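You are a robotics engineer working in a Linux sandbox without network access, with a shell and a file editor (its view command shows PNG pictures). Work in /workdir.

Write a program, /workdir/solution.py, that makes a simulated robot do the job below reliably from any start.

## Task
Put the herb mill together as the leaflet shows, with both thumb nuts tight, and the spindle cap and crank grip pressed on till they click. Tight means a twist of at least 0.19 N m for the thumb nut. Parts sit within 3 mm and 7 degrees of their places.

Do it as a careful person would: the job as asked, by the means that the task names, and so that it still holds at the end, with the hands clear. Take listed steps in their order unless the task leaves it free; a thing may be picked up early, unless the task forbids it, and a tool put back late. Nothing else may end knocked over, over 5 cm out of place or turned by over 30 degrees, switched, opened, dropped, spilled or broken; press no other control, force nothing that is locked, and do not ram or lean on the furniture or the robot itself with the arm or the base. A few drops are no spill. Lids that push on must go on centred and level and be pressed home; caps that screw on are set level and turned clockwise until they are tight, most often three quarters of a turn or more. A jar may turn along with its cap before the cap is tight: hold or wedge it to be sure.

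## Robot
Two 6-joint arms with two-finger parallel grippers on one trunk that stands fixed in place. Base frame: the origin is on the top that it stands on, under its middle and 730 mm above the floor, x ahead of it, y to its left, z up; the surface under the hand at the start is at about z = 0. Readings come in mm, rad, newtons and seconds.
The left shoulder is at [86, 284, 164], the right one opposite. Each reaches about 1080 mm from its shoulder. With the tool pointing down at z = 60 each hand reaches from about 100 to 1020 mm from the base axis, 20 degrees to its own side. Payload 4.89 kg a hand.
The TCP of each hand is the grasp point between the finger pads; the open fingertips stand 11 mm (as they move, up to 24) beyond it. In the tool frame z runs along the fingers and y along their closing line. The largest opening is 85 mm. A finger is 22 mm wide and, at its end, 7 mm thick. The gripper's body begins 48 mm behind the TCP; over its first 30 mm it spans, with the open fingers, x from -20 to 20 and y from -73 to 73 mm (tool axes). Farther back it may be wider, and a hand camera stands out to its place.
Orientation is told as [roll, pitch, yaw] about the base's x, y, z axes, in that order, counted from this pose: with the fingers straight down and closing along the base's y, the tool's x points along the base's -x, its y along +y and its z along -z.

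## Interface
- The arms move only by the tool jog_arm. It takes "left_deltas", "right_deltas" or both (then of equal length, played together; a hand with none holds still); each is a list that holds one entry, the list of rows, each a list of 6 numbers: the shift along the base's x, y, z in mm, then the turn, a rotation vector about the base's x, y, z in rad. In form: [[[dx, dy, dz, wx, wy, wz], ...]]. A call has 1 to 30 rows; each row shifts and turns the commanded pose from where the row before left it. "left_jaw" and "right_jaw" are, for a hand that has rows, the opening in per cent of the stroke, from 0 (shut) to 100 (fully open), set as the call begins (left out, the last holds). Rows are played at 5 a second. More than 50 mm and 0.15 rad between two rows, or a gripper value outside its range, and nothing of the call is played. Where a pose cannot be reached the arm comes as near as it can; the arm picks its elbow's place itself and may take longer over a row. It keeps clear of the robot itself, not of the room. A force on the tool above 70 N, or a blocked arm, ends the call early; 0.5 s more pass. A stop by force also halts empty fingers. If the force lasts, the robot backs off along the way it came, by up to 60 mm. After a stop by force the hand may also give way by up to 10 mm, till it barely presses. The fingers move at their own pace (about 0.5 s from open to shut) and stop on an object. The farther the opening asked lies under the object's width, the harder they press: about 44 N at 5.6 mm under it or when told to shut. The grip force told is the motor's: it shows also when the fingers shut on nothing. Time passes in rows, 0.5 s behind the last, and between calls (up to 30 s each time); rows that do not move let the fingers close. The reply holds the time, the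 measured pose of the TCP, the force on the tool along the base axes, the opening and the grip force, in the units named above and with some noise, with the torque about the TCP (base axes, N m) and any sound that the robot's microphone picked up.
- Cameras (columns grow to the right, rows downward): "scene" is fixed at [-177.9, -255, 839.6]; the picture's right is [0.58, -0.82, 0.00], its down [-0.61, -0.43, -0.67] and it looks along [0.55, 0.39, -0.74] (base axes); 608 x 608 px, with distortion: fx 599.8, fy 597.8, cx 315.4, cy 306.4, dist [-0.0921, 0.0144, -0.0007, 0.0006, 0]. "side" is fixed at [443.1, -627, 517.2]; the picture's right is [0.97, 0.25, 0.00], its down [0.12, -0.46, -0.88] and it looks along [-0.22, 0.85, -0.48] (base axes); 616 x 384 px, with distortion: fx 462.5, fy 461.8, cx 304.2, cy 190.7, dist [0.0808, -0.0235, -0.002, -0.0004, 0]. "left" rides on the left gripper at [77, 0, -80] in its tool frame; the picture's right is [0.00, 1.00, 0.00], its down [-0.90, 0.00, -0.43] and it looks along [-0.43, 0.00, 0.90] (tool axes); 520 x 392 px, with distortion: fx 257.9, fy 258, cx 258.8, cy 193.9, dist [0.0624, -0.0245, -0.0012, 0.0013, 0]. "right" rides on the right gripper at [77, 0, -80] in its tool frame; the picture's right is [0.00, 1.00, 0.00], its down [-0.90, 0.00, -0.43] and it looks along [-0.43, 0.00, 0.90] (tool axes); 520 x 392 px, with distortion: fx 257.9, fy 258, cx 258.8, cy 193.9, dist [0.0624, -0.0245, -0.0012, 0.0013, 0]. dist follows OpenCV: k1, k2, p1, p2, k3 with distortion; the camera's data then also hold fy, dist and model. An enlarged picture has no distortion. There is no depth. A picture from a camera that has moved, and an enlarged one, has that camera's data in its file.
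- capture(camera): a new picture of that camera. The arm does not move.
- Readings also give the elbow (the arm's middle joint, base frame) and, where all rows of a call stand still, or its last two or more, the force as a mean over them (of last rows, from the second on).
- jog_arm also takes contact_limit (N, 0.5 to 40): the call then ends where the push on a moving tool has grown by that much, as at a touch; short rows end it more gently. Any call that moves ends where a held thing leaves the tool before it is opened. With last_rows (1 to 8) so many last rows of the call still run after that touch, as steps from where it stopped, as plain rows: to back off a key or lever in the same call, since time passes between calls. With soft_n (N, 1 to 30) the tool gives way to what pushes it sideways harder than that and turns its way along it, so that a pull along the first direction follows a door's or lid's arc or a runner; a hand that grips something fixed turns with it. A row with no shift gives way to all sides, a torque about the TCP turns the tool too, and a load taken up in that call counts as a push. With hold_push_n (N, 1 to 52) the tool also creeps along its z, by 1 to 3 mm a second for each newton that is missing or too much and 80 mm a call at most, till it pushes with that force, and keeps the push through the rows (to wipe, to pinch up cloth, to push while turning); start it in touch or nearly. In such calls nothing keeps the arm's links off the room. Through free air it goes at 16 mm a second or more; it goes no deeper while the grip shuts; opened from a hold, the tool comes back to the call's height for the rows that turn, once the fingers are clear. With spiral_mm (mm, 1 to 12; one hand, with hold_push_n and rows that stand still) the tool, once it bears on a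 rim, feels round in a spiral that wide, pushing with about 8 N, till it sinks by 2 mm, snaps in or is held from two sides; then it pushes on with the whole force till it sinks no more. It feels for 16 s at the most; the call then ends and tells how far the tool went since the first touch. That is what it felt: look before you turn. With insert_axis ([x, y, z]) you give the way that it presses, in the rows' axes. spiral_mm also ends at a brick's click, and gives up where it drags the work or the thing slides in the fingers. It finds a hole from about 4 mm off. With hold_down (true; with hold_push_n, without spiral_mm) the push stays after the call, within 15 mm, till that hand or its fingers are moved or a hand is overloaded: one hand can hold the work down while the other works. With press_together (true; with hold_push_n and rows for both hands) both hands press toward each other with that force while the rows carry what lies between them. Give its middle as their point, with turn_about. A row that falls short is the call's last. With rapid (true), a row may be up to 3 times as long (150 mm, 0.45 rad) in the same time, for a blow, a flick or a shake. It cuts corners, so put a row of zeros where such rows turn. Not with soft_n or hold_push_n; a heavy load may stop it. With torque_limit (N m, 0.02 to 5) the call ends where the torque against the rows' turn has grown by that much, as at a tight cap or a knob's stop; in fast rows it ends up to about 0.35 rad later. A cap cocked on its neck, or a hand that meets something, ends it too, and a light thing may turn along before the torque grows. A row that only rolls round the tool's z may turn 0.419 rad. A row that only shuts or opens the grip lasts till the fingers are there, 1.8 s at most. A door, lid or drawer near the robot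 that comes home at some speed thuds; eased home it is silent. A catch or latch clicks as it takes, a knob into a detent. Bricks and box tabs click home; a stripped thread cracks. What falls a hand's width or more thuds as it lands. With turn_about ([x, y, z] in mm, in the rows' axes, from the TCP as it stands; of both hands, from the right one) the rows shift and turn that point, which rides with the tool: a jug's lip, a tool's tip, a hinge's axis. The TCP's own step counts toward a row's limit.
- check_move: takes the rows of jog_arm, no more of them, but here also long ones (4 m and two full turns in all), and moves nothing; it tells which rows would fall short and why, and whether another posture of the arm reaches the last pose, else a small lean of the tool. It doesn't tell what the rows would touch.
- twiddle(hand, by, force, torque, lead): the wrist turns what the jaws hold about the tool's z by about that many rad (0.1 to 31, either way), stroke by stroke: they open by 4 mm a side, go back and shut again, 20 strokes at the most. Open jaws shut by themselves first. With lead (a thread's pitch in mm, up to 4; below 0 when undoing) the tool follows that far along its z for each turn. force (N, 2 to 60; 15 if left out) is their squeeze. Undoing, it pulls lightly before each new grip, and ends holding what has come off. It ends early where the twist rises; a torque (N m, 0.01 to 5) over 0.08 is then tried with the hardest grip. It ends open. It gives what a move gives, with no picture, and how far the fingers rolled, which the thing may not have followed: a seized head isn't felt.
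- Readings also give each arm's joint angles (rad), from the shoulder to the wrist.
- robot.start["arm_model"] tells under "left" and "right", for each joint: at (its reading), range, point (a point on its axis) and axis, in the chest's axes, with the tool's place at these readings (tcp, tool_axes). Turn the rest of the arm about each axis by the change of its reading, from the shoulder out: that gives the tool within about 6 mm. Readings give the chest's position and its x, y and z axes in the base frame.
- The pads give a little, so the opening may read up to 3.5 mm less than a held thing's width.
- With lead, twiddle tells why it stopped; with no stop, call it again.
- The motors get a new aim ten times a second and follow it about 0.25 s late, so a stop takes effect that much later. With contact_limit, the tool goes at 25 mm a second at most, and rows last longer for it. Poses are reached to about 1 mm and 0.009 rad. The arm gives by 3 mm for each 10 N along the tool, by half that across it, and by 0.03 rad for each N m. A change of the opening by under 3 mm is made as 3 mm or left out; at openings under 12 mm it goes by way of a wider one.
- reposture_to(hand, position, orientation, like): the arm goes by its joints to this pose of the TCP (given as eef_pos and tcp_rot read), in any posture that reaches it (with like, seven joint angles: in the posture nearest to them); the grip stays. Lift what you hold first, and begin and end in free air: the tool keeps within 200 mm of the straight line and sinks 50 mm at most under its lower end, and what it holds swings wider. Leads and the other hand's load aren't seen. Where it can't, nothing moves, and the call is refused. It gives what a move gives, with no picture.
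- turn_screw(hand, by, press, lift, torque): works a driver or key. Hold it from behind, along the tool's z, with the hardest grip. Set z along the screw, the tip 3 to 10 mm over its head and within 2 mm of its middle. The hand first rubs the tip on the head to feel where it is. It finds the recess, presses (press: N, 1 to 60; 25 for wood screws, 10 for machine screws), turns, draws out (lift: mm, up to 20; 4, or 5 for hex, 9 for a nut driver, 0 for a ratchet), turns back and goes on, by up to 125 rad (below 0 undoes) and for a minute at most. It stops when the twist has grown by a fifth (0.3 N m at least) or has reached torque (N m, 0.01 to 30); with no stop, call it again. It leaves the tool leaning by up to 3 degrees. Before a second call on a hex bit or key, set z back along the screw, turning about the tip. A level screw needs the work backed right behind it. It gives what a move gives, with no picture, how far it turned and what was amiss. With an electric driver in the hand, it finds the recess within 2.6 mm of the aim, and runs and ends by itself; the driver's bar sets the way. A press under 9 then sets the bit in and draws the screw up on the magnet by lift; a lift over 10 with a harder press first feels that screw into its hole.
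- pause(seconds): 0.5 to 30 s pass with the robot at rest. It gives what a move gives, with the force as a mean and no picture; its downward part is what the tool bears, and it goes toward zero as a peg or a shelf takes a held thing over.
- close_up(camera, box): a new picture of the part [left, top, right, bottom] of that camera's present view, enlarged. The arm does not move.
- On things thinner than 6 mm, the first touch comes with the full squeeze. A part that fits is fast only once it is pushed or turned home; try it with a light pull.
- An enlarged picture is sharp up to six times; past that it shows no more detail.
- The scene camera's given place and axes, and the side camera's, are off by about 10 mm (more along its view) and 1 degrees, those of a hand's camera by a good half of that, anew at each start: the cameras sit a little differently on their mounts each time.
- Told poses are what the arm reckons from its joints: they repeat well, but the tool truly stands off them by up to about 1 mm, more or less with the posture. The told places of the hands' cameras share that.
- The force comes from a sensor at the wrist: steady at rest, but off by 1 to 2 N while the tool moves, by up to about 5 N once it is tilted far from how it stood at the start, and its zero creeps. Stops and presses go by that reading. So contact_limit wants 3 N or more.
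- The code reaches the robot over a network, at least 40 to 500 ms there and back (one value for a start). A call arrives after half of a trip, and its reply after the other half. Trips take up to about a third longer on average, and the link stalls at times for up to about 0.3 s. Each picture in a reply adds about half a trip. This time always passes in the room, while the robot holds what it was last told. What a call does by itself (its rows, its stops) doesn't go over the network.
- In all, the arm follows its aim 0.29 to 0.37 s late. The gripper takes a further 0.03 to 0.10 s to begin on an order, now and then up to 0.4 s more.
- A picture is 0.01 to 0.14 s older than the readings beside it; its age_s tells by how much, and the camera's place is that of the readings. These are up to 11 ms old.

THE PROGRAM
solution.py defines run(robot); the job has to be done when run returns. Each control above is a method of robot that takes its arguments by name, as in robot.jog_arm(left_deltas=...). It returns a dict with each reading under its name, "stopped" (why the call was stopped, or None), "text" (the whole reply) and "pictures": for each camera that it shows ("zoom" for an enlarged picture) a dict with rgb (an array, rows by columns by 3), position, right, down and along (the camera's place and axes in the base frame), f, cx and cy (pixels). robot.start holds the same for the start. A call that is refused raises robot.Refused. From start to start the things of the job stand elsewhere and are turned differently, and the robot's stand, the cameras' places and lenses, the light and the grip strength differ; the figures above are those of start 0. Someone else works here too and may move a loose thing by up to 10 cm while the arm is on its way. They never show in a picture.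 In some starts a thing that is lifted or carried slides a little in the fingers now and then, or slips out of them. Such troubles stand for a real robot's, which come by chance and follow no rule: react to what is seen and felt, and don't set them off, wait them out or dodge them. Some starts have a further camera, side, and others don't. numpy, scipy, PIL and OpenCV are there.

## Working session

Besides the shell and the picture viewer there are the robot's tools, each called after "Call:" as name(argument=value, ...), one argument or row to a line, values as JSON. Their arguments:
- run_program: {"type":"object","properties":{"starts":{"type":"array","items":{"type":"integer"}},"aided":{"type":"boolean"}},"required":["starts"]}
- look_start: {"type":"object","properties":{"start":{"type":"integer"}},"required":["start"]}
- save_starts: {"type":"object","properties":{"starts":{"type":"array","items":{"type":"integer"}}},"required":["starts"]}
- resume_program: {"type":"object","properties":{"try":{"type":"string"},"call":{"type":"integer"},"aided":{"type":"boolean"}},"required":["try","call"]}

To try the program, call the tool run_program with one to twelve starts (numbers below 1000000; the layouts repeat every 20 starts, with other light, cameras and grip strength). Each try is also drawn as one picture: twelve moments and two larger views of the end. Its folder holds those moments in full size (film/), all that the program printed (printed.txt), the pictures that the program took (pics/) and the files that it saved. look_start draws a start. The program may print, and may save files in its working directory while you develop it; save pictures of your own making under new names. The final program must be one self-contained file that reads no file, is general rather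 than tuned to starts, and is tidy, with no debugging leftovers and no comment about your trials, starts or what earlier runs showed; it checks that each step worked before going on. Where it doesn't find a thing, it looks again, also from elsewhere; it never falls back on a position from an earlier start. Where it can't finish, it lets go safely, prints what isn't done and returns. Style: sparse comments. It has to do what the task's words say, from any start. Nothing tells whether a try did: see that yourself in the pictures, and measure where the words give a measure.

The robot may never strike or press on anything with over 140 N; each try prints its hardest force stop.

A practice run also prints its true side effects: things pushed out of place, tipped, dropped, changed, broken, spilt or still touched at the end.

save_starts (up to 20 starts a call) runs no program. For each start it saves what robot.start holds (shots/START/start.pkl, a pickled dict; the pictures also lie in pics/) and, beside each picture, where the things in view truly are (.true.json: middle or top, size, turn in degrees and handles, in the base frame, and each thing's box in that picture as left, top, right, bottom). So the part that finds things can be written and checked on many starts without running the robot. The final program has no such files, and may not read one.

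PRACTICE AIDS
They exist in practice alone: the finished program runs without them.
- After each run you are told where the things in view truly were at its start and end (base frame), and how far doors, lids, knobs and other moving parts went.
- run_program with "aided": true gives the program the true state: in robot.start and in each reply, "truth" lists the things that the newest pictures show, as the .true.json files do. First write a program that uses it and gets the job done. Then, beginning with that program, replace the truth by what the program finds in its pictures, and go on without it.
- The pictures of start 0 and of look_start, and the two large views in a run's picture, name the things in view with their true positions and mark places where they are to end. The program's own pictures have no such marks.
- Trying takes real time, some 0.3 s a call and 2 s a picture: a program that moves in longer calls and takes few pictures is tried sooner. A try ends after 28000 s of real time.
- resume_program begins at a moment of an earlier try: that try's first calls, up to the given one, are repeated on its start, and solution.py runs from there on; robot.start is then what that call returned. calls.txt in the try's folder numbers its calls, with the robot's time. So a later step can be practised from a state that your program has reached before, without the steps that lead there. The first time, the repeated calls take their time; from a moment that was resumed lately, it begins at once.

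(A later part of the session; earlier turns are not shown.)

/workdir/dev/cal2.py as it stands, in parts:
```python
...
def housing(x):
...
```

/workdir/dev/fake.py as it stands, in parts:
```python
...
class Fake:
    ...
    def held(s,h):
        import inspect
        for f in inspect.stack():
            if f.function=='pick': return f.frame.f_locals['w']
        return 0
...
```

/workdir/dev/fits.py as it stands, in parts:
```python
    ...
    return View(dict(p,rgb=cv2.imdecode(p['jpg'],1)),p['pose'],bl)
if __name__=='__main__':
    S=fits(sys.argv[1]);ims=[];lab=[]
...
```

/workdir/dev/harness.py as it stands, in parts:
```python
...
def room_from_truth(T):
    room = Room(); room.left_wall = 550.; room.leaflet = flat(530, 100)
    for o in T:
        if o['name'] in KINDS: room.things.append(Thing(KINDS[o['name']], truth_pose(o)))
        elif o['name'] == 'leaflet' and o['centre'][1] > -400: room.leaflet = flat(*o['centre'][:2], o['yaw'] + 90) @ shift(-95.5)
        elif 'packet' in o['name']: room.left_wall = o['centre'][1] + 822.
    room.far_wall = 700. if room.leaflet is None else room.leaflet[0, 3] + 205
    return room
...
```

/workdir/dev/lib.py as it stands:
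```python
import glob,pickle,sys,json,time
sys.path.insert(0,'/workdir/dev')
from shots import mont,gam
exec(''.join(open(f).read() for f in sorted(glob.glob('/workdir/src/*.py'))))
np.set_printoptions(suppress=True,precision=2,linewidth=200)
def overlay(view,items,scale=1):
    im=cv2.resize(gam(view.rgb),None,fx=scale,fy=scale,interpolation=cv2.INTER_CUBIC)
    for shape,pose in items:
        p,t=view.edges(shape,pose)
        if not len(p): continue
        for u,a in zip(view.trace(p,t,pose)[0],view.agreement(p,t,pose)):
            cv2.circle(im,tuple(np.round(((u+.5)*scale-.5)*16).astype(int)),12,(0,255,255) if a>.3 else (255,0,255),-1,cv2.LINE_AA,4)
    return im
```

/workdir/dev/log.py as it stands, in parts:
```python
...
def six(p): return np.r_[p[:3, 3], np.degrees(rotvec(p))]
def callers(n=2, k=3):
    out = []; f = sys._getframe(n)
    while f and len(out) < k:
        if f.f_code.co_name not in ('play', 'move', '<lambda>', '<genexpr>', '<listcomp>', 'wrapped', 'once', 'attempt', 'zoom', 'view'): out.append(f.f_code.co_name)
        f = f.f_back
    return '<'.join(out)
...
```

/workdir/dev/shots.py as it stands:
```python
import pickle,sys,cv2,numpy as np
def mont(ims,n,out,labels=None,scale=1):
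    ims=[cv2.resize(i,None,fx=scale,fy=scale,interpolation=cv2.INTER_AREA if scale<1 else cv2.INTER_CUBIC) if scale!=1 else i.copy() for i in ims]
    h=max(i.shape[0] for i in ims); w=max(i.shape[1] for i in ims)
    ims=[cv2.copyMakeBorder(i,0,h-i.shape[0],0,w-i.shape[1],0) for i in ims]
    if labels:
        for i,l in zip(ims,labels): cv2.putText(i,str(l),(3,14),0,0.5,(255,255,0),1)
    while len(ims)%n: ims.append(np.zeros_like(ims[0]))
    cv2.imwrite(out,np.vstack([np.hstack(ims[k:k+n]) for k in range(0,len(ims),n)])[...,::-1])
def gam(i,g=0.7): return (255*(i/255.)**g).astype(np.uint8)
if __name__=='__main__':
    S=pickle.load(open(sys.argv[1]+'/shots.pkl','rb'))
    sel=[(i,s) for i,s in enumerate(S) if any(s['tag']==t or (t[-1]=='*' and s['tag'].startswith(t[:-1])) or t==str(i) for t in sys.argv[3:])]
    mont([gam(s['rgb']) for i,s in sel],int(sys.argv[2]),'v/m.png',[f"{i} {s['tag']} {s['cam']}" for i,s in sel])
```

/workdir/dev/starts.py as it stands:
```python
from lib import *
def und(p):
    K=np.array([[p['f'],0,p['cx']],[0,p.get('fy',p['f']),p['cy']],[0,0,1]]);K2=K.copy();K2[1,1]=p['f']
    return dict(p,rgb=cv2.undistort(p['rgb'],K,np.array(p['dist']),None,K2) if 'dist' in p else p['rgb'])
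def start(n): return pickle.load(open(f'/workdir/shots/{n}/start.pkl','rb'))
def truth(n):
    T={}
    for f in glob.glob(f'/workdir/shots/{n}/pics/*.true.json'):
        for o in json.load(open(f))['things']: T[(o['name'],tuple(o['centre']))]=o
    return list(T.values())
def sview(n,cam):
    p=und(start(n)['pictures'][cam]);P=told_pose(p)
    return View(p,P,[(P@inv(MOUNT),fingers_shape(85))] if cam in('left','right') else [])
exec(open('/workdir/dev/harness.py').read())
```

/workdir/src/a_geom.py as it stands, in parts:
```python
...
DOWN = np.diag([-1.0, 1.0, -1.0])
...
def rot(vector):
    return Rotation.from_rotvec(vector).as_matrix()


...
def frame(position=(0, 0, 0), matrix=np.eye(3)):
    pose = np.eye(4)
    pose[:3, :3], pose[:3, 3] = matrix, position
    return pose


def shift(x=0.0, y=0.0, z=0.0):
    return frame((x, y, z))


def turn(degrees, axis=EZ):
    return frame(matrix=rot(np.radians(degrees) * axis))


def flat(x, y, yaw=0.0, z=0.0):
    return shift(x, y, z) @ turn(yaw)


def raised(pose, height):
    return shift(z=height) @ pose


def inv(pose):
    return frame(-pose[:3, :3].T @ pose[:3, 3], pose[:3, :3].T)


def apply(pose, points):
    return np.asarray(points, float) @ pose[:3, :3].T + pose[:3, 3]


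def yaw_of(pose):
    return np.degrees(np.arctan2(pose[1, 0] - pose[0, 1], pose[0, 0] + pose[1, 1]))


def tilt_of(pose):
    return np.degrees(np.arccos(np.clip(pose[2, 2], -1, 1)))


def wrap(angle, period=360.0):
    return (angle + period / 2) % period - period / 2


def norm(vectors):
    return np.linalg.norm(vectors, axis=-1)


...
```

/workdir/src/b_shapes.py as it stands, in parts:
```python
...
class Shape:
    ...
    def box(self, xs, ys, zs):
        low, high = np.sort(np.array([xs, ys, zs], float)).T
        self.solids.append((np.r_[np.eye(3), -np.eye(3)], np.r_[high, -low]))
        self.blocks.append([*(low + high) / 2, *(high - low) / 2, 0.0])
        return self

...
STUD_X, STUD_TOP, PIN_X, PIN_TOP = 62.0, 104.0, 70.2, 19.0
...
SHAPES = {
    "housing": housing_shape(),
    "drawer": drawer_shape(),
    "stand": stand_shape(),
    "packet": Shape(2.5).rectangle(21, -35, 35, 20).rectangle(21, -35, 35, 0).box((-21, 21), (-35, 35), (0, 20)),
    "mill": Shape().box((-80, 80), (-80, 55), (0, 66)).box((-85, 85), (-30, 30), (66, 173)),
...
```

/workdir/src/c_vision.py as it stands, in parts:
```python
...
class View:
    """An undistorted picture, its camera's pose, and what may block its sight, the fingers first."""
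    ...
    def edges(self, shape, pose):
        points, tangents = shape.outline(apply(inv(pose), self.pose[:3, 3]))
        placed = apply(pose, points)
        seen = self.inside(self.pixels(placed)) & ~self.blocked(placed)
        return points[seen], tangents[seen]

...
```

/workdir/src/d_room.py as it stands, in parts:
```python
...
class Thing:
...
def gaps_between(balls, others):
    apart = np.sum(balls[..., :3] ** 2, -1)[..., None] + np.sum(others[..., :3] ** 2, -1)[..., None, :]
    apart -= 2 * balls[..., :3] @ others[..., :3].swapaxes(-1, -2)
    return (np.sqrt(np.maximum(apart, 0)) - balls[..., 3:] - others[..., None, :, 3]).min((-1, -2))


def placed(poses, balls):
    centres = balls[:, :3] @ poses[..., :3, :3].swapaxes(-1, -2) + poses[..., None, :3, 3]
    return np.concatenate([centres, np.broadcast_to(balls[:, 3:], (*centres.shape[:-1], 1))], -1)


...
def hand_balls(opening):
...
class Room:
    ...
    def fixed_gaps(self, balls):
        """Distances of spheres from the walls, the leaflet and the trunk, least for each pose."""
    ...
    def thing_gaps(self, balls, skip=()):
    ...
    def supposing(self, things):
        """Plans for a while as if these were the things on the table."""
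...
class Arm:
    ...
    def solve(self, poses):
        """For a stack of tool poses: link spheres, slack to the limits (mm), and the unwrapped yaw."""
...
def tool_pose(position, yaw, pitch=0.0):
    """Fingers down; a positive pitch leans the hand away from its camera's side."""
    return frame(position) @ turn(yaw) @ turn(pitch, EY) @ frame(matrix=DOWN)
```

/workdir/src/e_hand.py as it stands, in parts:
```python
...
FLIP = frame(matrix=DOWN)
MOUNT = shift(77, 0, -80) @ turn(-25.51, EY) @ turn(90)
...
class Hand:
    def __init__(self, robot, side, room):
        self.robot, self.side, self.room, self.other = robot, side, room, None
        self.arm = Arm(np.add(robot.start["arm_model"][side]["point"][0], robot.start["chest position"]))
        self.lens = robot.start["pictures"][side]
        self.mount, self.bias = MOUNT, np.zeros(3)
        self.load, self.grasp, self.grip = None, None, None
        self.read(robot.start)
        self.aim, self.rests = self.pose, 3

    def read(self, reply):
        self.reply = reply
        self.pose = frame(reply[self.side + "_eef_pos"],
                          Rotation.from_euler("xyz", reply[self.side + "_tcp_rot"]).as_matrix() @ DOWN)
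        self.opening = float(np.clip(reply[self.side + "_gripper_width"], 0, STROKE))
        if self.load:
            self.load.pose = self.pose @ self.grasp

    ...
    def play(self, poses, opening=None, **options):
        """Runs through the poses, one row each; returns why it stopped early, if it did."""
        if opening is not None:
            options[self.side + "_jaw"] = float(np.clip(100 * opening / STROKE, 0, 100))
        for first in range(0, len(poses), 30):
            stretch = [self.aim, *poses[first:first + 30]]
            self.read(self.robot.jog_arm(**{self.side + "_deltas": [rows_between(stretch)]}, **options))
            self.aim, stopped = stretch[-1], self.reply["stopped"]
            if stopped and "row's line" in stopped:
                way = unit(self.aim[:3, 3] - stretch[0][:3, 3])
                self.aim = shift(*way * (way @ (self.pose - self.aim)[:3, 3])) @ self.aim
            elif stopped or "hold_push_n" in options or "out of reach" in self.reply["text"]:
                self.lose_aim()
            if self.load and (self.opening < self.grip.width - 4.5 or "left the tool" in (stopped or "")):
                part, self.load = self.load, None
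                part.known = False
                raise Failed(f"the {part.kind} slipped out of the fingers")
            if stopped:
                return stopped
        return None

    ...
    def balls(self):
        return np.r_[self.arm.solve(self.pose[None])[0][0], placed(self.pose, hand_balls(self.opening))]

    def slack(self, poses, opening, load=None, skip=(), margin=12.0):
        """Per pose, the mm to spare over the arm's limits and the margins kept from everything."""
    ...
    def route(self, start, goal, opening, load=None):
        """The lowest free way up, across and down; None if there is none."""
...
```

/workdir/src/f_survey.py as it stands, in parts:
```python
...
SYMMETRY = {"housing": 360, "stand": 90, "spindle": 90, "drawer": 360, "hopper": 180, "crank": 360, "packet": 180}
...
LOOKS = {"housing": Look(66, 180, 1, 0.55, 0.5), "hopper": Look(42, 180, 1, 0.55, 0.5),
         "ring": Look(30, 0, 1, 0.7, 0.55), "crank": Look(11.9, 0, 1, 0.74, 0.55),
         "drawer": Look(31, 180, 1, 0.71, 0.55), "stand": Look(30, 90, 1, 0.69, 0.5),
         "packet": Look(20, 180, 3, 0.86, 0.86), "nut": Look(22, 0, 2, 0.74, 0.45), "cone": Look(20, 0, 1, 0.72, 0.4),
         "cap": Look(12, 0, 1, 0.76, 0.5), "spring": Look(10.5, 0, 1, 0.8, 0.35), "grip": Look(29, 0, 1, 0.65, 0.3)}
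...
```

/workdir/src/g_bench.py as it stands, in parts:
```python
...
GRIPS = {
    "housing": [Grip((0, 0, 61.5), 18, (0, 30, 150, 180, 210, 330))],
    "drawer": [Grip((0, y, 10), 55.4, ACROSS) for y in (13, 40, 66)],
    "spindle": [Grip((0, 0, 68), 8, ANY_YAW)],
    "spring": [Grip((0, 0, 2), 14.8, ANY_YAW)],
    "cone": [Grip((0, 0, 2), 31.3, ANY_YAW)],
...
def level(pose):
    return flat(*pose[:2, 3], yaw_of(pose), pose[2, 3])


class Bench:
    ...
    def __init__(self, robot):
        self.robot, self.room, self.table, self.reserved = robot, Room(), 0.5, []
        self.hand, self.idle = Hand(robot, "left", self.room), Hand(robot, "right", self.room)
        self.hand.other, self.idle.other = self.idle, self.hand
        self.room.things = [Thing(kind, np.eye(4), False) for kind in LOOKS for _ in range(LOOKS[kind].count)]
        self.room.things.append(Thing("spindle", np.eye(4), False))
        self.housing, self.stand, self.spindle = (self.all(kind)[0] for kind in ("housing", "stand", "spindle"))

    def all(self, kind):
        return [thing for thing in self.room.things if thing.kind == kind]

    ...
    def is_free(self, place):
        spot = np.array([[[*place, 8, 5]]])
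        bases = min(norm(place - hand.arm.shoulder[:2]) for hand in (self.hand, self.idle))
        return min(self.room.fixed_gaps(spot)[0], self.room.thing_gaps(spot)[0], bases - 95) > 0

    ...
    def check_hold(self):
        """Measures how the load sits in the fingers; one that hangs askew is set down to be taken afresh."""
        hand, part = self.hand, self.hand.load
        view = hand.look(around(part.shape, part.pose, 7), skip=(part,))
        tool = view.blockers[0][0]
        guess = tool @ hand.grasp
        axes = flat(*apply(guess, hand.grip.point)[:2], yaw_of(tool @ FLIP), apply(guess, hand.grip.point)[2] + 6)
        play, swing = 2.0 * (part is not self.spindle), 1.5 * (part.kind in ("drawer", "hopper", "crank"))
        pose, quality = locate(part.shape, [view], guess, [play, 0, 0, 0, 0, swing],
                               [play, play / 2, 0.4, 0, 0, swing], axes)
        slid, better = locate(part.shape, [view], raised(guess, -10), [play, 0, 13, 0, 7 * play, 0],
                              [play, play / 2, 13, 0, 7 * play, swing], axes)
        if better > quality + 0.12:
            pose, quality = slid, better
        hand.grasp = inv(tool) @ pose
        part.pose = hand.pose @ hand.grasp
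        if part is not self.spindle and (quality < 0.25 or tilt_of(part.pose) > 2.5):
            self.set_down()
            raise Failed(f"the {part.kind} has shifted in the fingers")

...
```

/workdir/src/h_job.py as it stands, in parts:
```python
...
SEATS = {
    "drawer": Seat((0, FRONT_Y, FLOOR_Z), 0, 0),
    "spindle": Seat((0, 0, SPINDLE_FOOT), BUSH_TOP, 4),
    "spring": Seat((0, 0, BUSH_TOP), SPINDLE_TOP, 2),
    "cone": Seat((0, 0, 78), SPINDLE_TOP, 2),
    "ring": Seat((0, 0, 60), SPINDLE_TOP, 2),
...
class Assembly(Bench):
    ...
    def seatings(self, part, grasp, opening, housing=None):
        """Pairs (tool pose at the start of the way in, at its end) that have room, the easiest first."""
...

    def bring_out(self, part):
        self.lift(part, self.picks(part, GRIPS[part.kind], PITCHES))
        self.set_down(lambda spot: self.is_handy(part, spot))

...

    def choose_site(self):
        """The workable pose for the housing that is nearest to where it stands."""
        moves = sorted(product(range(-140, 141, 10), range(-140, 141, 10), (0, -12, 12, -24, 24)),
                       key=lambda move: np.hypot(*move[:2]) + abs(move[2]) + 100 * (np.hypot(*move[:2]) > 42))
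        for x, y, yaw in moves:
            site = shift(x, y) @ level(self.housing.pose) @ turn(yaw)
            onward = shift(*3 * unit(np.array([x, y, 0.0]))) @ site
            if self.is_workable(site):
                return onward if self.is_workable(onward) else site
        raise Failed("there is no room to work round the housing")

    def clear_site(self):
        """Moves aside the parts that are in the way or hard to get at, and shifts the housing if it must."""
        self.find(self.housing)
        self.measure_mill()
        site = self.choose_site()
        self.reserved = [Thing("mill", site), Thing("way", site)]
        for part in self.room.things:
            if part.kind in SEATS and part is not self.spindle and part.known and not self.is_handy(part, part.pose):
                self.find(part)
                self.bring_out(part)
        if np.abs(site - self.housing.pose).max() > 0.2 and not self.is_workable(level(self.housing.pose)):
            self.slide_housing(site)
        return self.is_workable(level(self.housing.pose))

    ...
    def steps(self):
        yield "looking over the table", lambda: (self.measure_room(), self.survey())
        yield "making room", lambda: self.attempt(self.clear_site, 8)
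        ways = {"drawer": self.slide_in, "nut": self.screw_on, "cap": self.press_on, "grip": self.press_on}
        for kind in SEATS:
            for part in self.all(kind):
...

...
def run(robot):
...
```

```bash
cd /workdir && python3 - <<'E'
import re
p='src/g_bench.py'; s=open(p).read()
s=s.replace('''        self.room.things = [Thing(kind, np.eye(4), False) for kind in LOOKS for _ in range(LOOKS[kind].count)]
        self.room.things.append(Thing("spindle", np.eye(4), False))
''','''        self.things = [Thing(kind, np.eye(4), False) for kind in LOOKS for _ in range(LOOKS[kind].count)]
        self.things.append(Thing("spindle", np.eye(4), False))
        self.room.things = self.things
''').replace("return [thing for thing in self.room.things if thing.kind == kind]","return [thing for thing in self.things if thing.kind == kind]")
open(p,'w').write(s)
E
cat > dev/dry.py <<'E'
"""dry run with perfect vision and a kinematic robot: python3 dev/dry.py [-v] n..."""
import sys, io, contextlib
sys.path.insert(0, '/workdir/dev')
exec(open('/workdir/dev/starts.py').read())
import traceback
VERB = '-v' in sys.argv
class Dry:
    class Refused(Exception): pass
    def __init__(s, n):
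        s.start = start(n); T = truth(n); s.room = room_from_truth(T); s.r = {k: v for k, v in s.start.items() if k not in ('pictures', 'arm_model')}
        s.r['text'] = ''; s.r['stopped'] = None; s.held = None; s.calls = 0; s.notes = []; s.worst = (99, '')
        s.P = {h: frame(s.r[h + '_eef_pos'], Rotation.from_euler('xyz', s.r[h + '_tcp_rot']).as_matrix() @ DOWN) for h in ('left', 'right')}
        s.home = {id(t): t.pose.copy() for t in s.room.things}; s.tw = 0
        for o in T:
            if 'packet' in o['name']: s.room.things.append(Thing('packet', flat(*o['centre'][:2], 0)))
    def one(s, k): return [t for t in s.room.things if t.kind == k][0]
    def jog_arm(s, **k):
        r = s.r = dict(s.r); s.calls += 1; r['text'] = ''; r['stopped'] = None
        for h in ('left', 'right'):
            if h + '_deltas' not in k: continue
            rows = k[h + '_deltas'][0]; assert 1 <= len(rows) <= 30
            if h + '_jaw' in k:
                w = k[h + '_jaw'] * .85
                if w == 0 and h == 'left' and not s.held:
                    tip = apply(s.P[h], (0, 0, 20))
                    c = [(norm(apply(t.pose, g.point) - tip), i, g) for i, t in enumerate(s.room.things) for g in GRIPS.get(t.kind, ())]
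                    d, i, g = min(c)
                    if d < 14: s.held = s.room.things[i]; s.g = inv(s.P[h]) @ s.held.pose; w = g.width
                elif s.held and h == 'left' and w > r['left_gripper_width']:
                    t = s.held; s.held = None; H = s.one('housing').pose; loc = (inv(H) @ t.pose)[:3, 3]
                    if t.kind != 'housing' and loc[2] > 6:
                        x, y, z = SEATS[t.kind].place
                        t.pose = t.pose.copy(); t.pose[2, 3] = z
                        if t.kind == 'drawer': t.pose = H @ shift(x, y, z)
                    else: t.pose = flat(*t.pose[:2, 3], yaw_of(t.pose))
                r[h + '_gripper_width'] = w
            for w in np.array(rows):
                assert norm(w[:3]) <= 50 and norm(w[3:]) <= .15, w
                s.P[h] = frame(s.P[h][:3, 3] + w[:3], rot(w[3:]) @ s.P[h][:3, :3])
                if s.held and h == 'left': s.held.pose = s.P[h] @ s.g
            r[h + '_eef_pos'] = list(s.P[h][:3, 3]); r[h + '_tcp_rot'] = list(Rotation.from_matrix(s.P[h][:3, :3] @ DOWN).as_euler('xyz'))
            r['clock'] = round(r['clock'] + len(rows) * .2 + .9, 1)
            if 'hold_push_n' in k: r['text'] = 'click'
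            if VERB: print('   ', s.calls, callers(), s.P[h][:3, 3], np.degrees(r[h + '_tcp_rot']).round(), r[h + '_gripper_width'])
        return r
    def check_move(s, **k): return dict(text='every row is in reach')
    def twiddle(s, **k):
        s.tw += 1; return dict(s.r, stopped='the twist at the wrist rose to the torque asked for')
    def pause(s, **k): return s.r
    def close_up(s, camera, box):
        C = s.P[camera] @ MOUNT; z = 520 / (box[2] - box[0])
        return dict(pictures=dict(zoom=dict(rgb=IMG, position=C[:3, 3], right=C[:3, 0], down=C[:3, 1], along=C[:3, 2], f=258 * z, cx=(258.8 - box[0]) * z, cy=(193.9 - box[1]) * z)))
IMG = np.zeros((392, 520, 3), np.uint8)
def callers(n=2, k=4):
    out = []; f = sys._getframe(n)
    while f and len(out) < k:
        if f.f_code.co_name not in ('play', 'move', '<lambda>', '<genexpr>', '<listcomp>', 'wrapped', 'once', 'attempt', 'zoom', 'view'): out.append(f.f_code.co_name)
        f = f.f_back
    return '<'.join(out)
NAMES = {id(v): k for k, v in SHAPES.items()}
def _vinit(self, picture, pose, blockers=()):
    self.rgb, self.pose, self.blockers = picture["rgb"], pose, list(blockers)
    self.focal, self.centre = picture["f"], np.array([picture["cx"], picture["cy"]]); self.size = np.array(self.rgb.shape[1::-1])
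View.__init__ = _vinit
def locate(shape, views, guess, spans, sigmas=None, axes=None):
    kind = NAMES.get(id(shape))
    if kind is None: return guess, 1.0
    t = min([t for t in R.room.things if t.kind == kind], key=lambda t: norm((t.pose - guess)[:3, 3]))
    if norm((t.pose - guess)[:3, 3]) > max(spans[:3]) * 1.5 + 3: return guess, 0.1
    pose = t.pose.copy()
    per = SYMMETRY.get(kind)
    d = yaw_of(guess) - yaw_of(pose)
    pose = pose @ turn(d - (wrap(d, per) if per else 0))
    n = sum(len(v.edges(shape, pose)[0]) for v in views)
    if n < 40: R.notes.append(f'few({n}):{callers(2,1)}:{kind}')
    return pose, 0.85
def candidates(kind, views, low, high, is_free):
    return [(flat(*t.pose[:2, 3], yaw_of(t.pose)), 0.95) for t in R.room.things if t.kind == kind and is_free(t.pose[:2, 3])]
def table_ends(view): return R.room.far_wall - 6, R.room.left_wall - 6
def find_leaflet(views, far): return R.room.leaflet, 1.0
def traced(cls, *names):
    for name in names:
        def make(f, name):
            def wrapped(self, *a, **k):
                kind = getattr(a[0], 'kind', '') if a else ''
                if VERB: print('==', name, kind)
                t = time.process_time(); r = f(self, *a, **k); t = time.process_time() - t
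                if name == 'bring_out': R.notes.append(f'out:{kind}>{a[0].pose[0,3]:.0f},{a[0].pose[1,3]:.0f}')
                if name == 'choose_site' and np.abs(r - self.housing.pose).max() > .3: R.notes.append(f'site{six(inv(self.housing.pose) @ r)[[0,1,5]].round()}')
                if name == 'take' and tilt_of(self.hand.pose @ FLIP) > 1: R.notes.append(f'pitch:{kind}:{tilt_of(self.hand.pose @ FLIP):.0f}')
                if t > 8: R.notes.append(f'slow:{name}:{kind}:{t:.0f}')
                return r
            return wrapped
        setattr(cls, name, make(getattr(cls, name), name))
traced(Assembly, 'choose_site', 'bring_out', 'slide_housing', 'set_down', 'take')
if __name__ == '__main__':
    for n in [int(a) for a in sys.argv[1:] if a != '-v']:
        R = Dry(n); t = time.process_time(); print('---', n)
        try: run(R)
        except Exception: traceback.print_exc(limit=-4)
        print(f'   clock {R.r["clock"]:.0f} calls {R.calls} cpu {time.process_time() - t:.0f}', ' '.join(R.notes), flush=True)
E
python3 dev/dry.py 2 5 2>&1 | cut -c1-600
```

```text
Traceback (most recent call last):
  File "<string>", line 460, in locate
  File "<string>", line 415, in search
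  File "<string>", line 415, in <genexpr>
  File "<string>", line 355, in agreement
AttributeError: 'View' object has no attribute 'blurred'
--- 2
   clock 2 calls 1 cpu 0 
Traceback (most recent call last):
  File "<string>", line 460, in locate
  File "<string>", line 415, in search
  File "<string>", line 415, in <genexpr>
  File "<string>", line 355, in agreement
AttributeError: 'View' object has no attribute 'blurred'
--- 5
   clock 2 calls 1 cpu 0 
```

```bash
cd /workdir && python3 - <<'E'
p='dev/dry.py'; s=open(p).read()
s=s.replace("exec(open('/workdir/dev/starts.py').read())","exec(open('/workdir/dev/lib.py').read()); exec(open('/workdir/dev/starts.py').read().replace('from lib import *', ''))")
open(p,'w').write(s)
p='dev/lib.py'; s=open(p).read()
s=s.replace("exec(''.join(open(f).read() for f in sorted(glob.glob('/workdir/src/*.py'))))","for _f in sorted(glob.glob('/workdir/src/*.py')): exec(compile(open(_f).read(),_f,'exec'))")
open(p,'w').write(s)
E
python3 dev/dry.py 2 5 2>&1 | cut -c1-600
```

```text
Traceback (most recent call last):
  File "/workdir/src/h_job.py", line 354, in run
    assembly.stand_clear()
    ~~~~~~~~~~~~~~~~~~~~^^
  File "/workdir/src/h_job.py", line 337, in stand_clear
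    self.set_down()
    ~~~~~~~~~~~~~^^
  File "/workdir/dev/dry.py", line 87, in wrapped
    t = time.process_time(); r = f(self, *a, **k); t = time.process_time() - t
                                 ~^^^^^^^^^^^^^^^
  File "/workdir/src/g_bench.py", line 224, in set_down
    spots = list(islice(filter(accept, spots), 6))
ValueError: The truth value of an array with more than one element is ambiguous. Use a.any() or a.all()
--- 2
Trying again: the left hand has no free way
Trying again: the left hand has no free way
Trying again: the left hand has no free way
Trying again: the left hand has no free way
Trying again: the left hand has no free way
Trying again: the left hand has no free way
Stopped while fitting the spring: the left hand has no free way. Not done: fitting the spring, fitting the cone, fitting the ring, fitting the hopper, fitting the nut, fitting the nut, fitting the crank, fitting the cap, fitting the grip
   clock 233 calls 104 cpu 23 site[ 20. -10.   0.] out:crank>200,-130 pitch:cap:25 out:cap>290,-130 pitch:spring:25 out:spring>440,350 pitch:housing:15 few(37):approach:housing
--- 5
The herb mill is together.
   clock 497 calls 230 cpu 21 pitch:drawer:35 out:drawer>320,-70 pitch:nut:15 out:nut>260,230 out:cone>290,320 out:grip>230,20
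```

```bash
cd /workdir && python3 dev/dry.py -v 2 2>&1 | cut -c1-150 | sed -n '12,135p'
```

```text
    11 overview<survey<run<<module> [ 330.   -205.98  284.95] [  0.  25. -90.] 85.0
    12 follow<travel<go_and_see<see [273.87  62.01 211.87] [  0.  20. -90.] 85.0
    13 go_and_see<see<find<clear_site [273.87  62.01 211.87] [  0.  20. -90.] 85.0
    14 follow<travel<go_and_see<measure_mill [268.33  74.14 175.49] [  0.  20. -90.] 85.0
    15 go_and_see<measure_mill<clear_site<run [268.33  74.14 175.49] [  0.  20. -90.] 85.0
== choose_site 
    16 follow<travel<go_and_see<see [ 219.07 -150.22  110.27] [  0.   0. -30.] 85.0
    17 go_and_see<see<find<clear_site [ 219.07 -150.22  110.27] [  0.   0. -30.] 85.0
== bring_out crank
== take crank
    18 follow<take<lift<bring_out [ 154.09 -111.     54.19] [  0.  -0. -95.] 29.599999999999998
    19 take<lift<bring_out<clear_site [ 154.09 -111.     25.19] [  0.  -0. -95.] 29.599999999999998
    20 set_opening<take<lift<bring_out [ 154.09 -111.     25.19] [  0.  -0. -95.] 13.6
    21 rise<lift<bring_out<clear_site [ 154.09 -111.     65.19] [  0.  -0. -95.] 13.6
== set_down 
    22 follow<travel<set_down<bring_out [200.   -95.    50.19] [  0.   0. -90.] 13.6
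    23 set_down<bring_out<clear_site<run [200.   -95.    22.19] [  0.   0. -90.] 13.6
    24 set_opening<let_go<set_down<bring_out [200.   -95.    22.19] [  0.   0. -90.] 25.599999999999998
    25 rise<set_down<bring_out<clear_site [200.   -95.    52.19] [  0.   0. -90.] 25.599999999999998
    26 follow<travel<go_and_see<see [ 102.99 -107.99   71.48] [  0.   0. -90.] 85.0
    27 go_and_see<see<find<clear_site [ 102.99 -107.99   71.48] [  0.   0. -90.] 85.0
== bring_out cap
== take cap
    28 follow<take<lift<bring_out [110.41 -29.15  50.86] [   0.  -25. -166.] 36.0
    29 take<lift<bring_out<clear_site [110.41 -29.15  26.86] [   0.  -25. -166.] 36.0
    30 set_opening<take<lift<bring_out [110.41 -29.15  26.86] [   0.  -25. -166.] 20
    31 rise<lift<bring_out<clear_site [110.41 -29.15  66.86] [   0.  -25. -166.] 20
== set_down 
    32 follow<travel<set_down<bring_out [ 296.61 -133.82   51.86] [ -0. -25. 150.] 20
    33 set_down<bring_out<clear_site<run [ 296.61 -133.82   23.86] [ -0. -25. 150.] 20
    34 set_opening<let_go<set_down<bring_out [ 296.61 -133.82   23.86] [ -0. -25. 150.] 32.0
    35 rise<set_down<bring_out<clear_site [ 296.61 -133.82   53.86] [ -0. -25. 150.] 32.0
    36 follow<travel<go_and_see<see [452.64 350.63  64.38] [  -0.   -0. -110.] 85.0
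    37 go_and_see<see<find<clear_site [452.64 350.63  64.38] [  -0.   -0. -110.] 85.0
== bring_out spring
== take spring
    38 follow<take<lift<bring_out [477.01 415.58  46.97] [  -0.   25. -105.] 30.799999999999997
    39 take<lift<bring_out<clear_site [477.01 415.58  25.97] [  -0.   25. -105.] 30.799999999999997
    40 set_opening<take<lift<bring_out [477.01 415.58  25.97] [  -0.   25. -105.] 14.8
    41 rise<lift<bring_out<clear_site [477.01 415.58  65.97] [  -0.   25. -105.] 14.8
== set_down 
    42 follow<travel<set_down<bring_out [440.   342.32  50.97] [ -0.  25. -90.] 14.8
    43 set_down<bring_out<clear_site<run [440.   342.32  22.97] [ -0.  25. -90.] 14.8
    44 set_opening<let_go<set_down<bring_out [440.   342.32  22.97] [ -0.  25. -90.] 26.8
    45 rise<set_down<bring_out<clear_site [440.   342.32  52.97] [ -0.  25. -90.] 26.8
== slide_housing 
    46 follow<travel<go_and_see<see [273.87  62.01 211.37] [ -0.  20. -90.] 85.0
    47 go_and_see<see<find<slide_housing [273.87  62.01 211.37] [ -0.  20. -90.] 85.0
== take housing
    48 follow<take<slide_housing<clear_site [270.88 123.07  97.  ] [   0.  -15. -123.] 26.0
    49 take<slide_housing<clear_site<run [270.88 123.07  85.  ] [   0.  -15. -123.] 26.0
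    50 set_opening<take<slide_housing<clear_site [270.88 123.07  85.  ] [   0.  -15. -123.] 18
    51 slide_housing<clear_site<run<<module> [293.88 123.07  85.  ] [   0.  -15. -123.] 18
    52 set_opening<let_go<slide_housing<clear_site [293.88 123.07  85.  ] [   0.  -15. -123.] 26.0
    53 rise<slide_housing<clear_site<run [293.88 123.07 135.  ] [   0.  -15. -123.] 26.0
    54 follow<travel<go_and_see<see [272.37  69.27 211.37] [  -0.   20. -123.] 85.0
    55 go_and_see<see<find<slide_housing [272.37  69.27 211.37] [  -0.   20. -123.] 85.0
    56 follow<travel<go_and_see<see [281.88 305.94 211.37] [ 0.  4. 96.] 85.0
    57 follow<travel<go_and_see<see [284.42 369.05 136.01] [  0.   0. 154.] 85.0
    58 go_and_see<see<find<fetch [284.42 369.05 136.01] [  0.   0. 154.] 85.0
== take drawer
    59 follow<take<lift<fetch [298.42 362.14  69.91] [  0.   0. 154.] 71.4
    60 take<lift<fetch<approach [298.42 362.14  29.91] [  0.   0. 154.] 71.4
    61 set_opening<take<lift<fetch [298.42 362.14  29.91] [  0.   0. 154.] 55.4
    62 rise<lift<fetch<approach [298.42 362.14  69.91] [  0.   0. 154.] 55.4
    63 follow<travel<approach<slide_in [331.3   19.03 139.91] [  0.   0. -40.] 55.4
    64 follow<travel<approach<slide_in [345.26  13.29  61.91] [  0.   0. -63.] 55.4
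    65 settle<approach<slide_in<fit [345.26  13.29  41.91] [  0.   0. -63.] 55.4
    66 slide_in<fit<run<<module> [324.38  54.27  41.91] [  0.   0. -63.] 55.4
    67 slide_in<fit<run<<module> [324.38  54.27  37.91] [  0.   0. -63.] 55.4
    68 set_opening<let_go<slide_in<fit [324.38  54.27  37.91] [  0.   0. -63.] 65.4
    69 rise<slide_in<fit<run [324.38  54.27  82.91] [  0.   0. -63.] 65.4
    70 follow<travel<slide_in<fit [350.25   3.48  74.  ] [ -0.   0. 117.] 0.0
    71 slide_in<fit<run<<module> [350.25   3.48  44.  ] [ -0.   0. 117.] 0.0
    72 slide_in<fit<run<<module> [327.1   48.93  44.  ] [ -0.   0. 117.] 0.0
    73 slide_in<fit<run<<module> [331.64  40.02  44.  ] [ -0.   0. 117.] 0.0
    74 rise<slide_in<fit<run [331.64  40.02  94.  ] [ -0.   0. 117.] 0.0
    75 follow<travel<go_and_see<is_seated [306.44  87.7  116.  ] [ -0.   0. 117.] 85.0
    76 go_and_see<is_seated<fit<run [306.44  87.7  116.  ] [ -0.   0. 117.] 85.0
    77 follow<travel<go_and_see<measure_mill [285.84 163.8  175.49] [-0. 20. 97.] 85.0
    78 go_and_see<measure_mill<is_seated<fit [285.84 163.8  175.49] [-0. 20. 97.] 85.0
    79 follow<travel<go_and_see<see [424.86 193.89  85.55] [-0. 20. 94.] 85.0
    80 go_and_see<see<find<find [424.86 193.89  85.55] [-0. 20. 94.] 85.0
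== take spindle
    81 follow<take<lift<fetch [428.   149.   148.66] [-0.  0. 94.] 24.0
    82 take<lift<fetch<approach [428.   149.    96.16] [-0.  0. 94.] 24.0
    83 set_opening<take<lift<fetch [428.   149.    96.16] [-0.  0. 94.] 8
    84 rise<lift<fetch<approach [428.   149.   136.16] [-0.  0. 94.] 8
    85 follow<travel<approach<slip_on [291.33 119.14 164.36] [ -0.   0. 132.] 8
    86 lower<slip_on<fit<run [291.33 119.14 139.16] [ -0.   0. 132.] 8
    87 set_opening<let_go<slip_on<fit [291.33 119.14 139.16] [ -0.   0. 132.] 20.0
    88 rise<slip_on<fit<run [291.33 119.14 177.16] [ -0.   0. 132.] 20.0
    89 follow<travel<go_and_see<is_seated [292.08 101.18 203.49] [-0. 20. 92.] 85.0
    90 go_and_see<is_seated<fit<run [292.08 101.18 203.49] [-0. 20. 92.] 85.0
    91 follow<travel<go_and_see<measure_mill [289.75 164.1  175.49] [ 0. 20. 92.] 85.0
    92 go_and_see<measure_mill<is_seated<fit [289.75 164.1  175.49] [ 0. 20. 92.] 85.0
    93 follow<travel<go_and_see<see [364.19 363.37  63.9 ] [ -0.   0. 170.] 85.0
    94 go_and_see<see<find<fetch [364.19 363.37  63.9 ] [ -0.   0. 170.] 85.0
== take spring
    95 follow<take<lift<fetch [440.   350.    47.18] [  0.   0. 165.] 30.799999999999997Traceback (most recent call last):
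  File "/workdir/src/h_job.py", line 354, in run
    assembly.stand_clear()
    ~~~~~~~~~~~~~~~~~~~~^^
  File "/workdir/src/h_job.py", line 337, in stand_clear
    self.set_down()
    ~~~~~~~~~~~~~^^
  File "/workdir/dev/dry.py", line 87, in wrapped
    t = time.process_time(); r = f(self, *a, **k); t = time.process_time() - t
                                 ~^^^^^^^^^^^^^^^
  File "/workdir/src/g_bench.py", line 224, in set_down
    spots = list(islice(filter(accept, spots), 6))
ValueError: The truth value of an array with more than one element is ambiguous. Use a.any() or a.all()

    96 take<lift<fetch<approach [440.   350.    26.18] [  0.   0. 165.] 30.799999999999997
    97 set_opening<take<lift<fetch [440.   350.    26.18] [  0.   0. 165.] 14.8
    98 rise<lift<fetch<approach [440.   350.    66.18] [  0.   0. 165.] 14.8
    99 rise<back_off<fit<run [440.   350.    66.18] [  0.   0. 165.] 14.8
Trying again: the left hand has no free way
    100 rise<back_off<fit<run [440.   350.    66.18] [  0.   0. 165.] 14.8
Trying again: the left hand has no free way
    101 rise<back_off<fit<run [440.   350.    66.18] [  0.   0. 165.] 14.8
Trying again: the left hand has no free way
    102 rise<back_off<fit<run [440.   350.    66.18] [  0.   0. 165.] 14.8
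Trying again: the left hand has no free way
```

View /workdir/runs/016_start2/film.png

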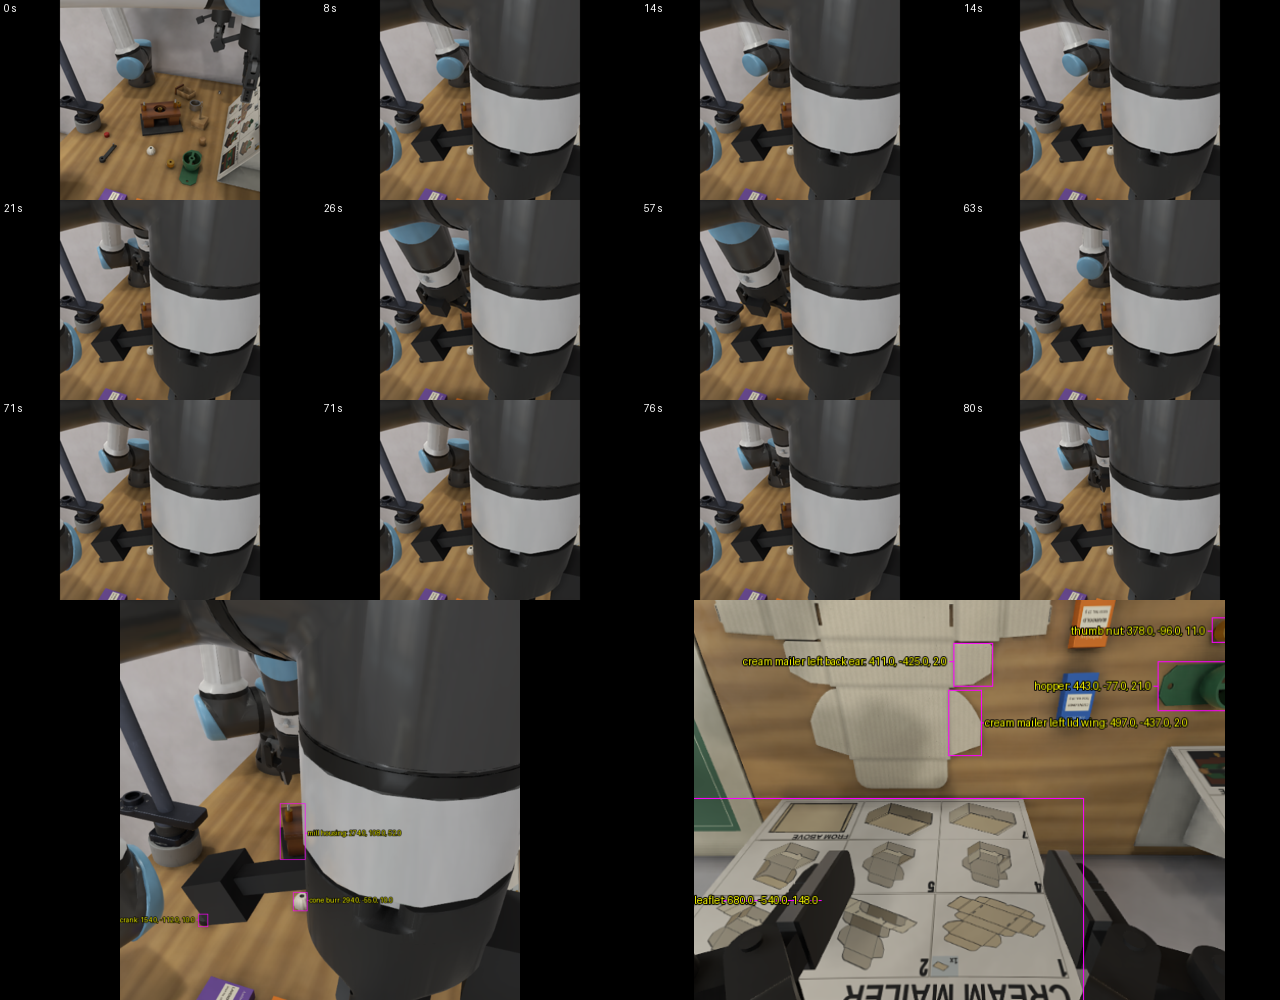

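```bash
cd /workdir && cat > /tmp/d1.py <<'E'
import sys
sys.argv=['x']
exec(open('/workdir/dev/dry.py').read().split("if __name__")[0])
def why(h, pose, opening=85, load=None, skip=()):
    poses = np.array([pose]); links, limits, _ = h.arm.solve(poses); hand = placed(poses, hand_balls(opening))
    mv = np.concatenate([links[:, 4:], hand], 1)
    print('WHY', pose[:3, 3], round(yaw_of(pose@FLIP)), 'limits', limits, 'self', gaps_between(hand, links[:, :30]), 'fixed', h.room.fixed_gaps(mv), 'other', gaps_between(mv, h.other.balls()), 'links', h.room.thing_gaps(links[:, 4:], skip), 'things', h.room.thing_gaps(hand, skip), 'base', gaps_between(hand, links[:, :4]))
R=Dry(2); A=Assembly(R); st=list(A.steps()); st[0][1]()
h=A.hand; site=level(A.housing.pose)
fixed = [thing for thing in A.room.things if thing.kind in ("stand", "spindle", "packet")]
with A.room.supposing(fixed + [Thing("housing", site)]):
    for x, z in ((-STUD_X, 130), (STUD_X, 130), (0, 110), (0, 200), (PIN_X, 180)):
        poses = [site @ tool_pose((x, 0, z), yaw) for yaw in range(0, 360, 30)]
        print(x,z,h.slack(poses, 40, skip=A.room.things[-1:], margin=2).round())
    for p in [site @ tool_pose((-62, 0, 130), yaw) for yaw in range(0, 360, 30)]: why(h,p,40,skip=A.room.things[-1:])
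try:
    for s in st[1:]: s[1]()
except Failed: pass
part=h.load
ways=A.seatings(part,h.grasp,h.opening); print(len(ways))
print(h.slack([w[0] for w in ways],h.opening,h.carried,margin=2))
for w in ways[:3]: print(h.route(h.aim,w[0],h.opening,h.carried) is not None); why(h,w[0],h.opening,skip=(part,))
why(h,h.aim,h.opening,skip=(part,))
for dz in (20,40,80,120): why(h,raised(h.aim,dz),h.opening,skip=(part,))
E
python3 /tmp/d1.py 2>&1 | cut -c1-200
```

```text
-62.0 130 [-5. -5. -5. -5. -5. -5. -5. -5. -5. -5. -5. -5.]
62.0 130 [ 30.  30.  30.  30. -29.  30.  30.  30.  30.  30.  30.  30.]
0 110 [ 19.  19.  19.  19. -88.  19.  19.  19.  19.  19.  19.  19.]
0 200 [-11. -11. -11. -11. -88. -11. -11. -11. -11. -11. -11. -11.]
70.2 180 [ 21.  21.  21.  21. -20.  21.  21.  21.  21.  21.  21.  21.]
WHY [213.08  90.99 130.5 ] 27 limits [161.02] self [110.65] fixed [0.78] other [252.05] links [100.] things [100.] base [227.93]
WHY [213.08  90.99 130.5 ] 57 limits [161.02] self [108.67] fixed [0.78] other [225.79] links [100.] things [100.] base [238.35]
WHY [213.08  90.99 130.5 ] 87 limits [161.02] self [103.96] fixed [0.78] other [222.95] links [100.] things [100.] base [241.3]
WHY [213.08  90.99 130.5 ] 117 limits [75.23] self [110.21] fixed [0.78] other [244.84] links [100.] things [100.] base [235.65]
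WHY [213.08  90.99 130.5 ] 147 limits [-5.02] self [110.65] fixed [0.78] other [252.3] links [100.] things [100.] base [243.04]
WHY [213.08  90.99 130.5 ] 177 limits [161.02] self [110.65] fixed [0.78] other [250.28] links [100.] things [100.] base [235.91]
WHY [213.08  90.99 130.5 ] -153 limits [161.02] self [110.65] fixed [0.78] other [265.94] links [100.] things [100.] base [227.93]
WHY [213.08  90.99 130.5 ] -123 limits [161.02] self [110.65] fixed [0.78] other [258.86] links [100.] things [100.] base [238.35]
WHY [213.08  90.99 130.5 ] -93 limits [161.02] self [107.83] fixed [0.78] other [257.43] links [100.] things [100.] base [211.44]
WHY [213.08  90.99 130.5 ] -63 limits [161.02] self [110.65] fixed [0.78] other [268.62] links [100.] things [100.] base [200.18]
WHY [213.08  90.99 130.5 ] -33 limits [161.02] self [110.65] fixed [0.78] other [252.3] links [100.] things [100.] base [214.87]
WHY [213.08  90.99 130.5 ] -3 limits [161.02] self [110.65] fixed [0.78] other [250.28] links [100.] things [100.] base [235.91]
Trying again: the left hand has no free way
Trying again: the left hand has no free way
Trying again: the left hand has no free way
Trying again: the left hand has no free way
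Trying again: the left hand has no free way
Trying again: the left hand has no free way
23
[4.59 4.59 4.59 4.59 4.59 4.59 4.59 4.59 4.59 4.59 4.59 4.59 4.59 4.59 4.59 4.59 4.59 4.59 4.59 4.59 4.59 4.59 4.59]
False
WHY [291.33 119.14 189.18] 162 limits [24.55] self [110.65] fixed [10.59] other [310.69] links [100.] things [11.66] base [275.21]
False
WHY [291.33 119.14 189.18] 177 limits [155.45] self [110.65] fixed [10.59] other [314.64] links [100.] things [11.37] base [270.99]
False
WHY [291.33 119.14 189.18] -168 limits [198.14] self [110.65] fixed [10.59] other [322.65] links [100.] things [11.28] base [261.76]
WHY [440.   350.    66.18] 165 limits [120.98] self [108.39] fixed [11.33] other [397.05] links [100.] things [67.71] base [253.49]
WHY [440.   350.    86.18] 165 limits [120.98] self [108.39] fixed [11.33] other [393.01] links [100.] things [74.79] base [253.85]
WHY [440.   350.   106.18] 165 limits [120.98] self [108.39] fixed [11.33] other [390.03] links [100.] things [85.81] base [255.38]
WHY [440.   350.   146.18] 165 limits [120.98] self [108.39] fixed [11.33] other [386.45] links [100.] things [100.] base [261.84]
WHY [440.   350.   186.18] 165 limits [120.98] self [108.39] fixed [11.33] other [384.91] links [100.] things [100.] base [272.64]
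```

```bash
cd /workdir && cat > /tmp/d2.py <<'E'
import sys
sys.argv=['x']
exec(open('/workdir/dev/dry.py').read().split("if __name__")[0])
R=Dry(2); A=Assembly(R); st=list(A.steps()); st[0][1]()
h=A.hand
xs=range(100,520,40)
with A.room.supposing([]):
  for z in (30,130,190,260):
    print('z',z,'  ',*['%4d'%x for x in xs])
    for y in range(420,-200,-60):
        P=[[tool_pose((x,y,z),yaw) for yaw in range(0,360,45)] for x in xs]
        print('  y%5d'%y,*['%4d'%min(h.slack(p,30).max(),99) for p in P])
for n in range(20):
    r=room_from_truth(truth(n)); H=[t for t in r.things if t.kind=='housing'][0]
    print(n,r.left_wall,r.leaflet[:2,3].round(),H.pose[:2,3].round(),round(yaw_of(H.pose)),end=' | ')
E
python3 /tmp/d2.py 2>&1 | cut -c1-1200
```

```text
z 30     100  140  180  220  260  300  340  380  420  460  500
  y  420 -210 -210 -209  -73  -31   -3  -17  -28  -35  -41  -46
  y  360 -210 -209 -194  -41  -26    2    8    3    0   -2   -4
  y  300 -209  -57  -41  -31   -8   20   41   40   40   39   17
  y  240 -108  -52  -21   -2   21   50   59   65   69   52   17
  y  180  -63  -33   -4   20   40   56   67   76   83   52   17
  y  120    4   18   34   50   64   76   87   88   86   52   17
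  y   60   -1   14   48   87   88   88   88   88   86   52   17
  y    0  -19    9   48   88   88   88   88   88   86   52   17
  y  -60   -1   14   47   85   88   88   88   88   86   52   17
  y -120   31   35   41   63   85   88   88   88   86   52   17
  y -180  -22  -20   -5   16   50   77   87   88   88   77   52
z 130     100  140  180  220  260  300  340  380  420  460  500
  y  420  -54  -54  -55  -69  -16   -2  -17  -28  -35  -41  -46
  y  360  -57  -55  -74   -2   27   16    8    3    0   -2   -4
  y  300  -58  -39   -6   34   43   42   41   40   40   39   39
  y  240 -125  -73  -34   -5   15   31   42   51   57   62   66
  y  180 -137 -100  -64  -32   -5   16   33   48   59   68   69
  y  120  -88  -66  -41  -17    5   26   44   59   71   82   69
  y   60  -27  -14    1   18   35   52   67   81   88   88   69
  y    0   11   40   50   62   74   87   88   88   88   88   69
  y  -60   28   53   81   85   88   88   88   88   88   88   69
  y -120   39   38   42   63   85   88   88   88   88   88   69
  y -180  -14  -13    0   24   50   78   87   88   88   88   88
z 190     100  140  180  220  260  300  340  380  420  460  500
  y  420  -51  -51  -54  -60  -18   -2  -17  -28  -35  -41  -46
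  y  360  -57  -64  -83    5   27   16    8    3    0   -2   -4
  y  300  -55  -31    4   34   43   42   41   40   40   39   39
  y  240 -123  -73  -36   -9   10   25   37   46   53   59   63
  y  180 -149 -112  -77  -45  -18    4   22   37   50   60   68
  y  120 -112  -89  -63  -37  -13    8   28   44   59   71   81
  y   60  -56  -42  -25   -6   12   31   48   64   78   88   88
  y    0    2   11   22   36   50   65   79   88   88   88   88
  y  -60   59   66   73   83   88   88   88   88   88   88   88
  y -120   42   43   58   82   85   88   88   88   88   88   88
  y -180  -14  -12   16   39   71   85   87   88   88   88   88
z 260     100  140  180  220  260  300  340  380  420  460  500
  y  420  -31  -31  -31  -43  -12   -2  -17  -28  -35  -41  -46
  y  360  -31  -89  -84    5   27   16    8    3    0   -2   -4
  y  300  -31  -20    4   34   43   42   41   40   40   39   39
  y  240 -118  -70  -35   -9    9   23   34   43   50   56   61
  y  180 -150 -115  -81  -50  -24   -2   15   31   44   54   63
  y  120 -122  -99  -74  -48  -24   -2   17   34   49   63   74
  y   60  -74  -59  -41  -22   -2   17   35   51   67   80   88
  y    0  -18   -9    3   17   33   48   64   79   88   88   88
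  y  -60   39   45   53   64   75   88   88   88   88   88   88
  y -120   27   41   62   82   85   88   88   88   88   88   88
  y -180  -20   -7   24   48   78   85   87   88   88   88   88
0 600.0 [518. 171.] [403. 120.] 97 | 1 550.0 [530.  84.] [409.  94.] -153 | 2 550.0 [532. 100.] [268. 119.] 27 | 3 550.0 [438. 115.] [235. 187.] -113 | 4 700.0 [482. 285.] [358. 254.] 90 | 5 550.0 [528.  36.] [390. 100.] -90 | 6 600.0 [524. 163.] [355. 178.] -94 | 7 550.0 [536. 146.] [352.  84.] -97 | 8 550.0 [520. 129.] [411.  32.] -87 | 9 550.0 [538. 120.] [408.  62.] 157 | 10 550.0 [535.  44.] [350. 100.] 82 | 11 550.0 [515.  96.] [353. 121.] -16 | 12 550.0 [540.  79.] [345.  88.] -74 | 13 550.0 [536. 109.] [139. 116.] 167 | 14 550.0 [534. 100.] [367. 100.] 34 | 15 550.0 [537. -34.] [390.   7.] -175 | 16 600.0 [530.  48.] [398. 161.] -90 | 17 600.0 [477. 153.] [326. 170.] -92 | 18 650.0 [538. 203.] [187. 249.] 20 | 19 650.0 [538. 235.] [249. 199.] -37 | 
```

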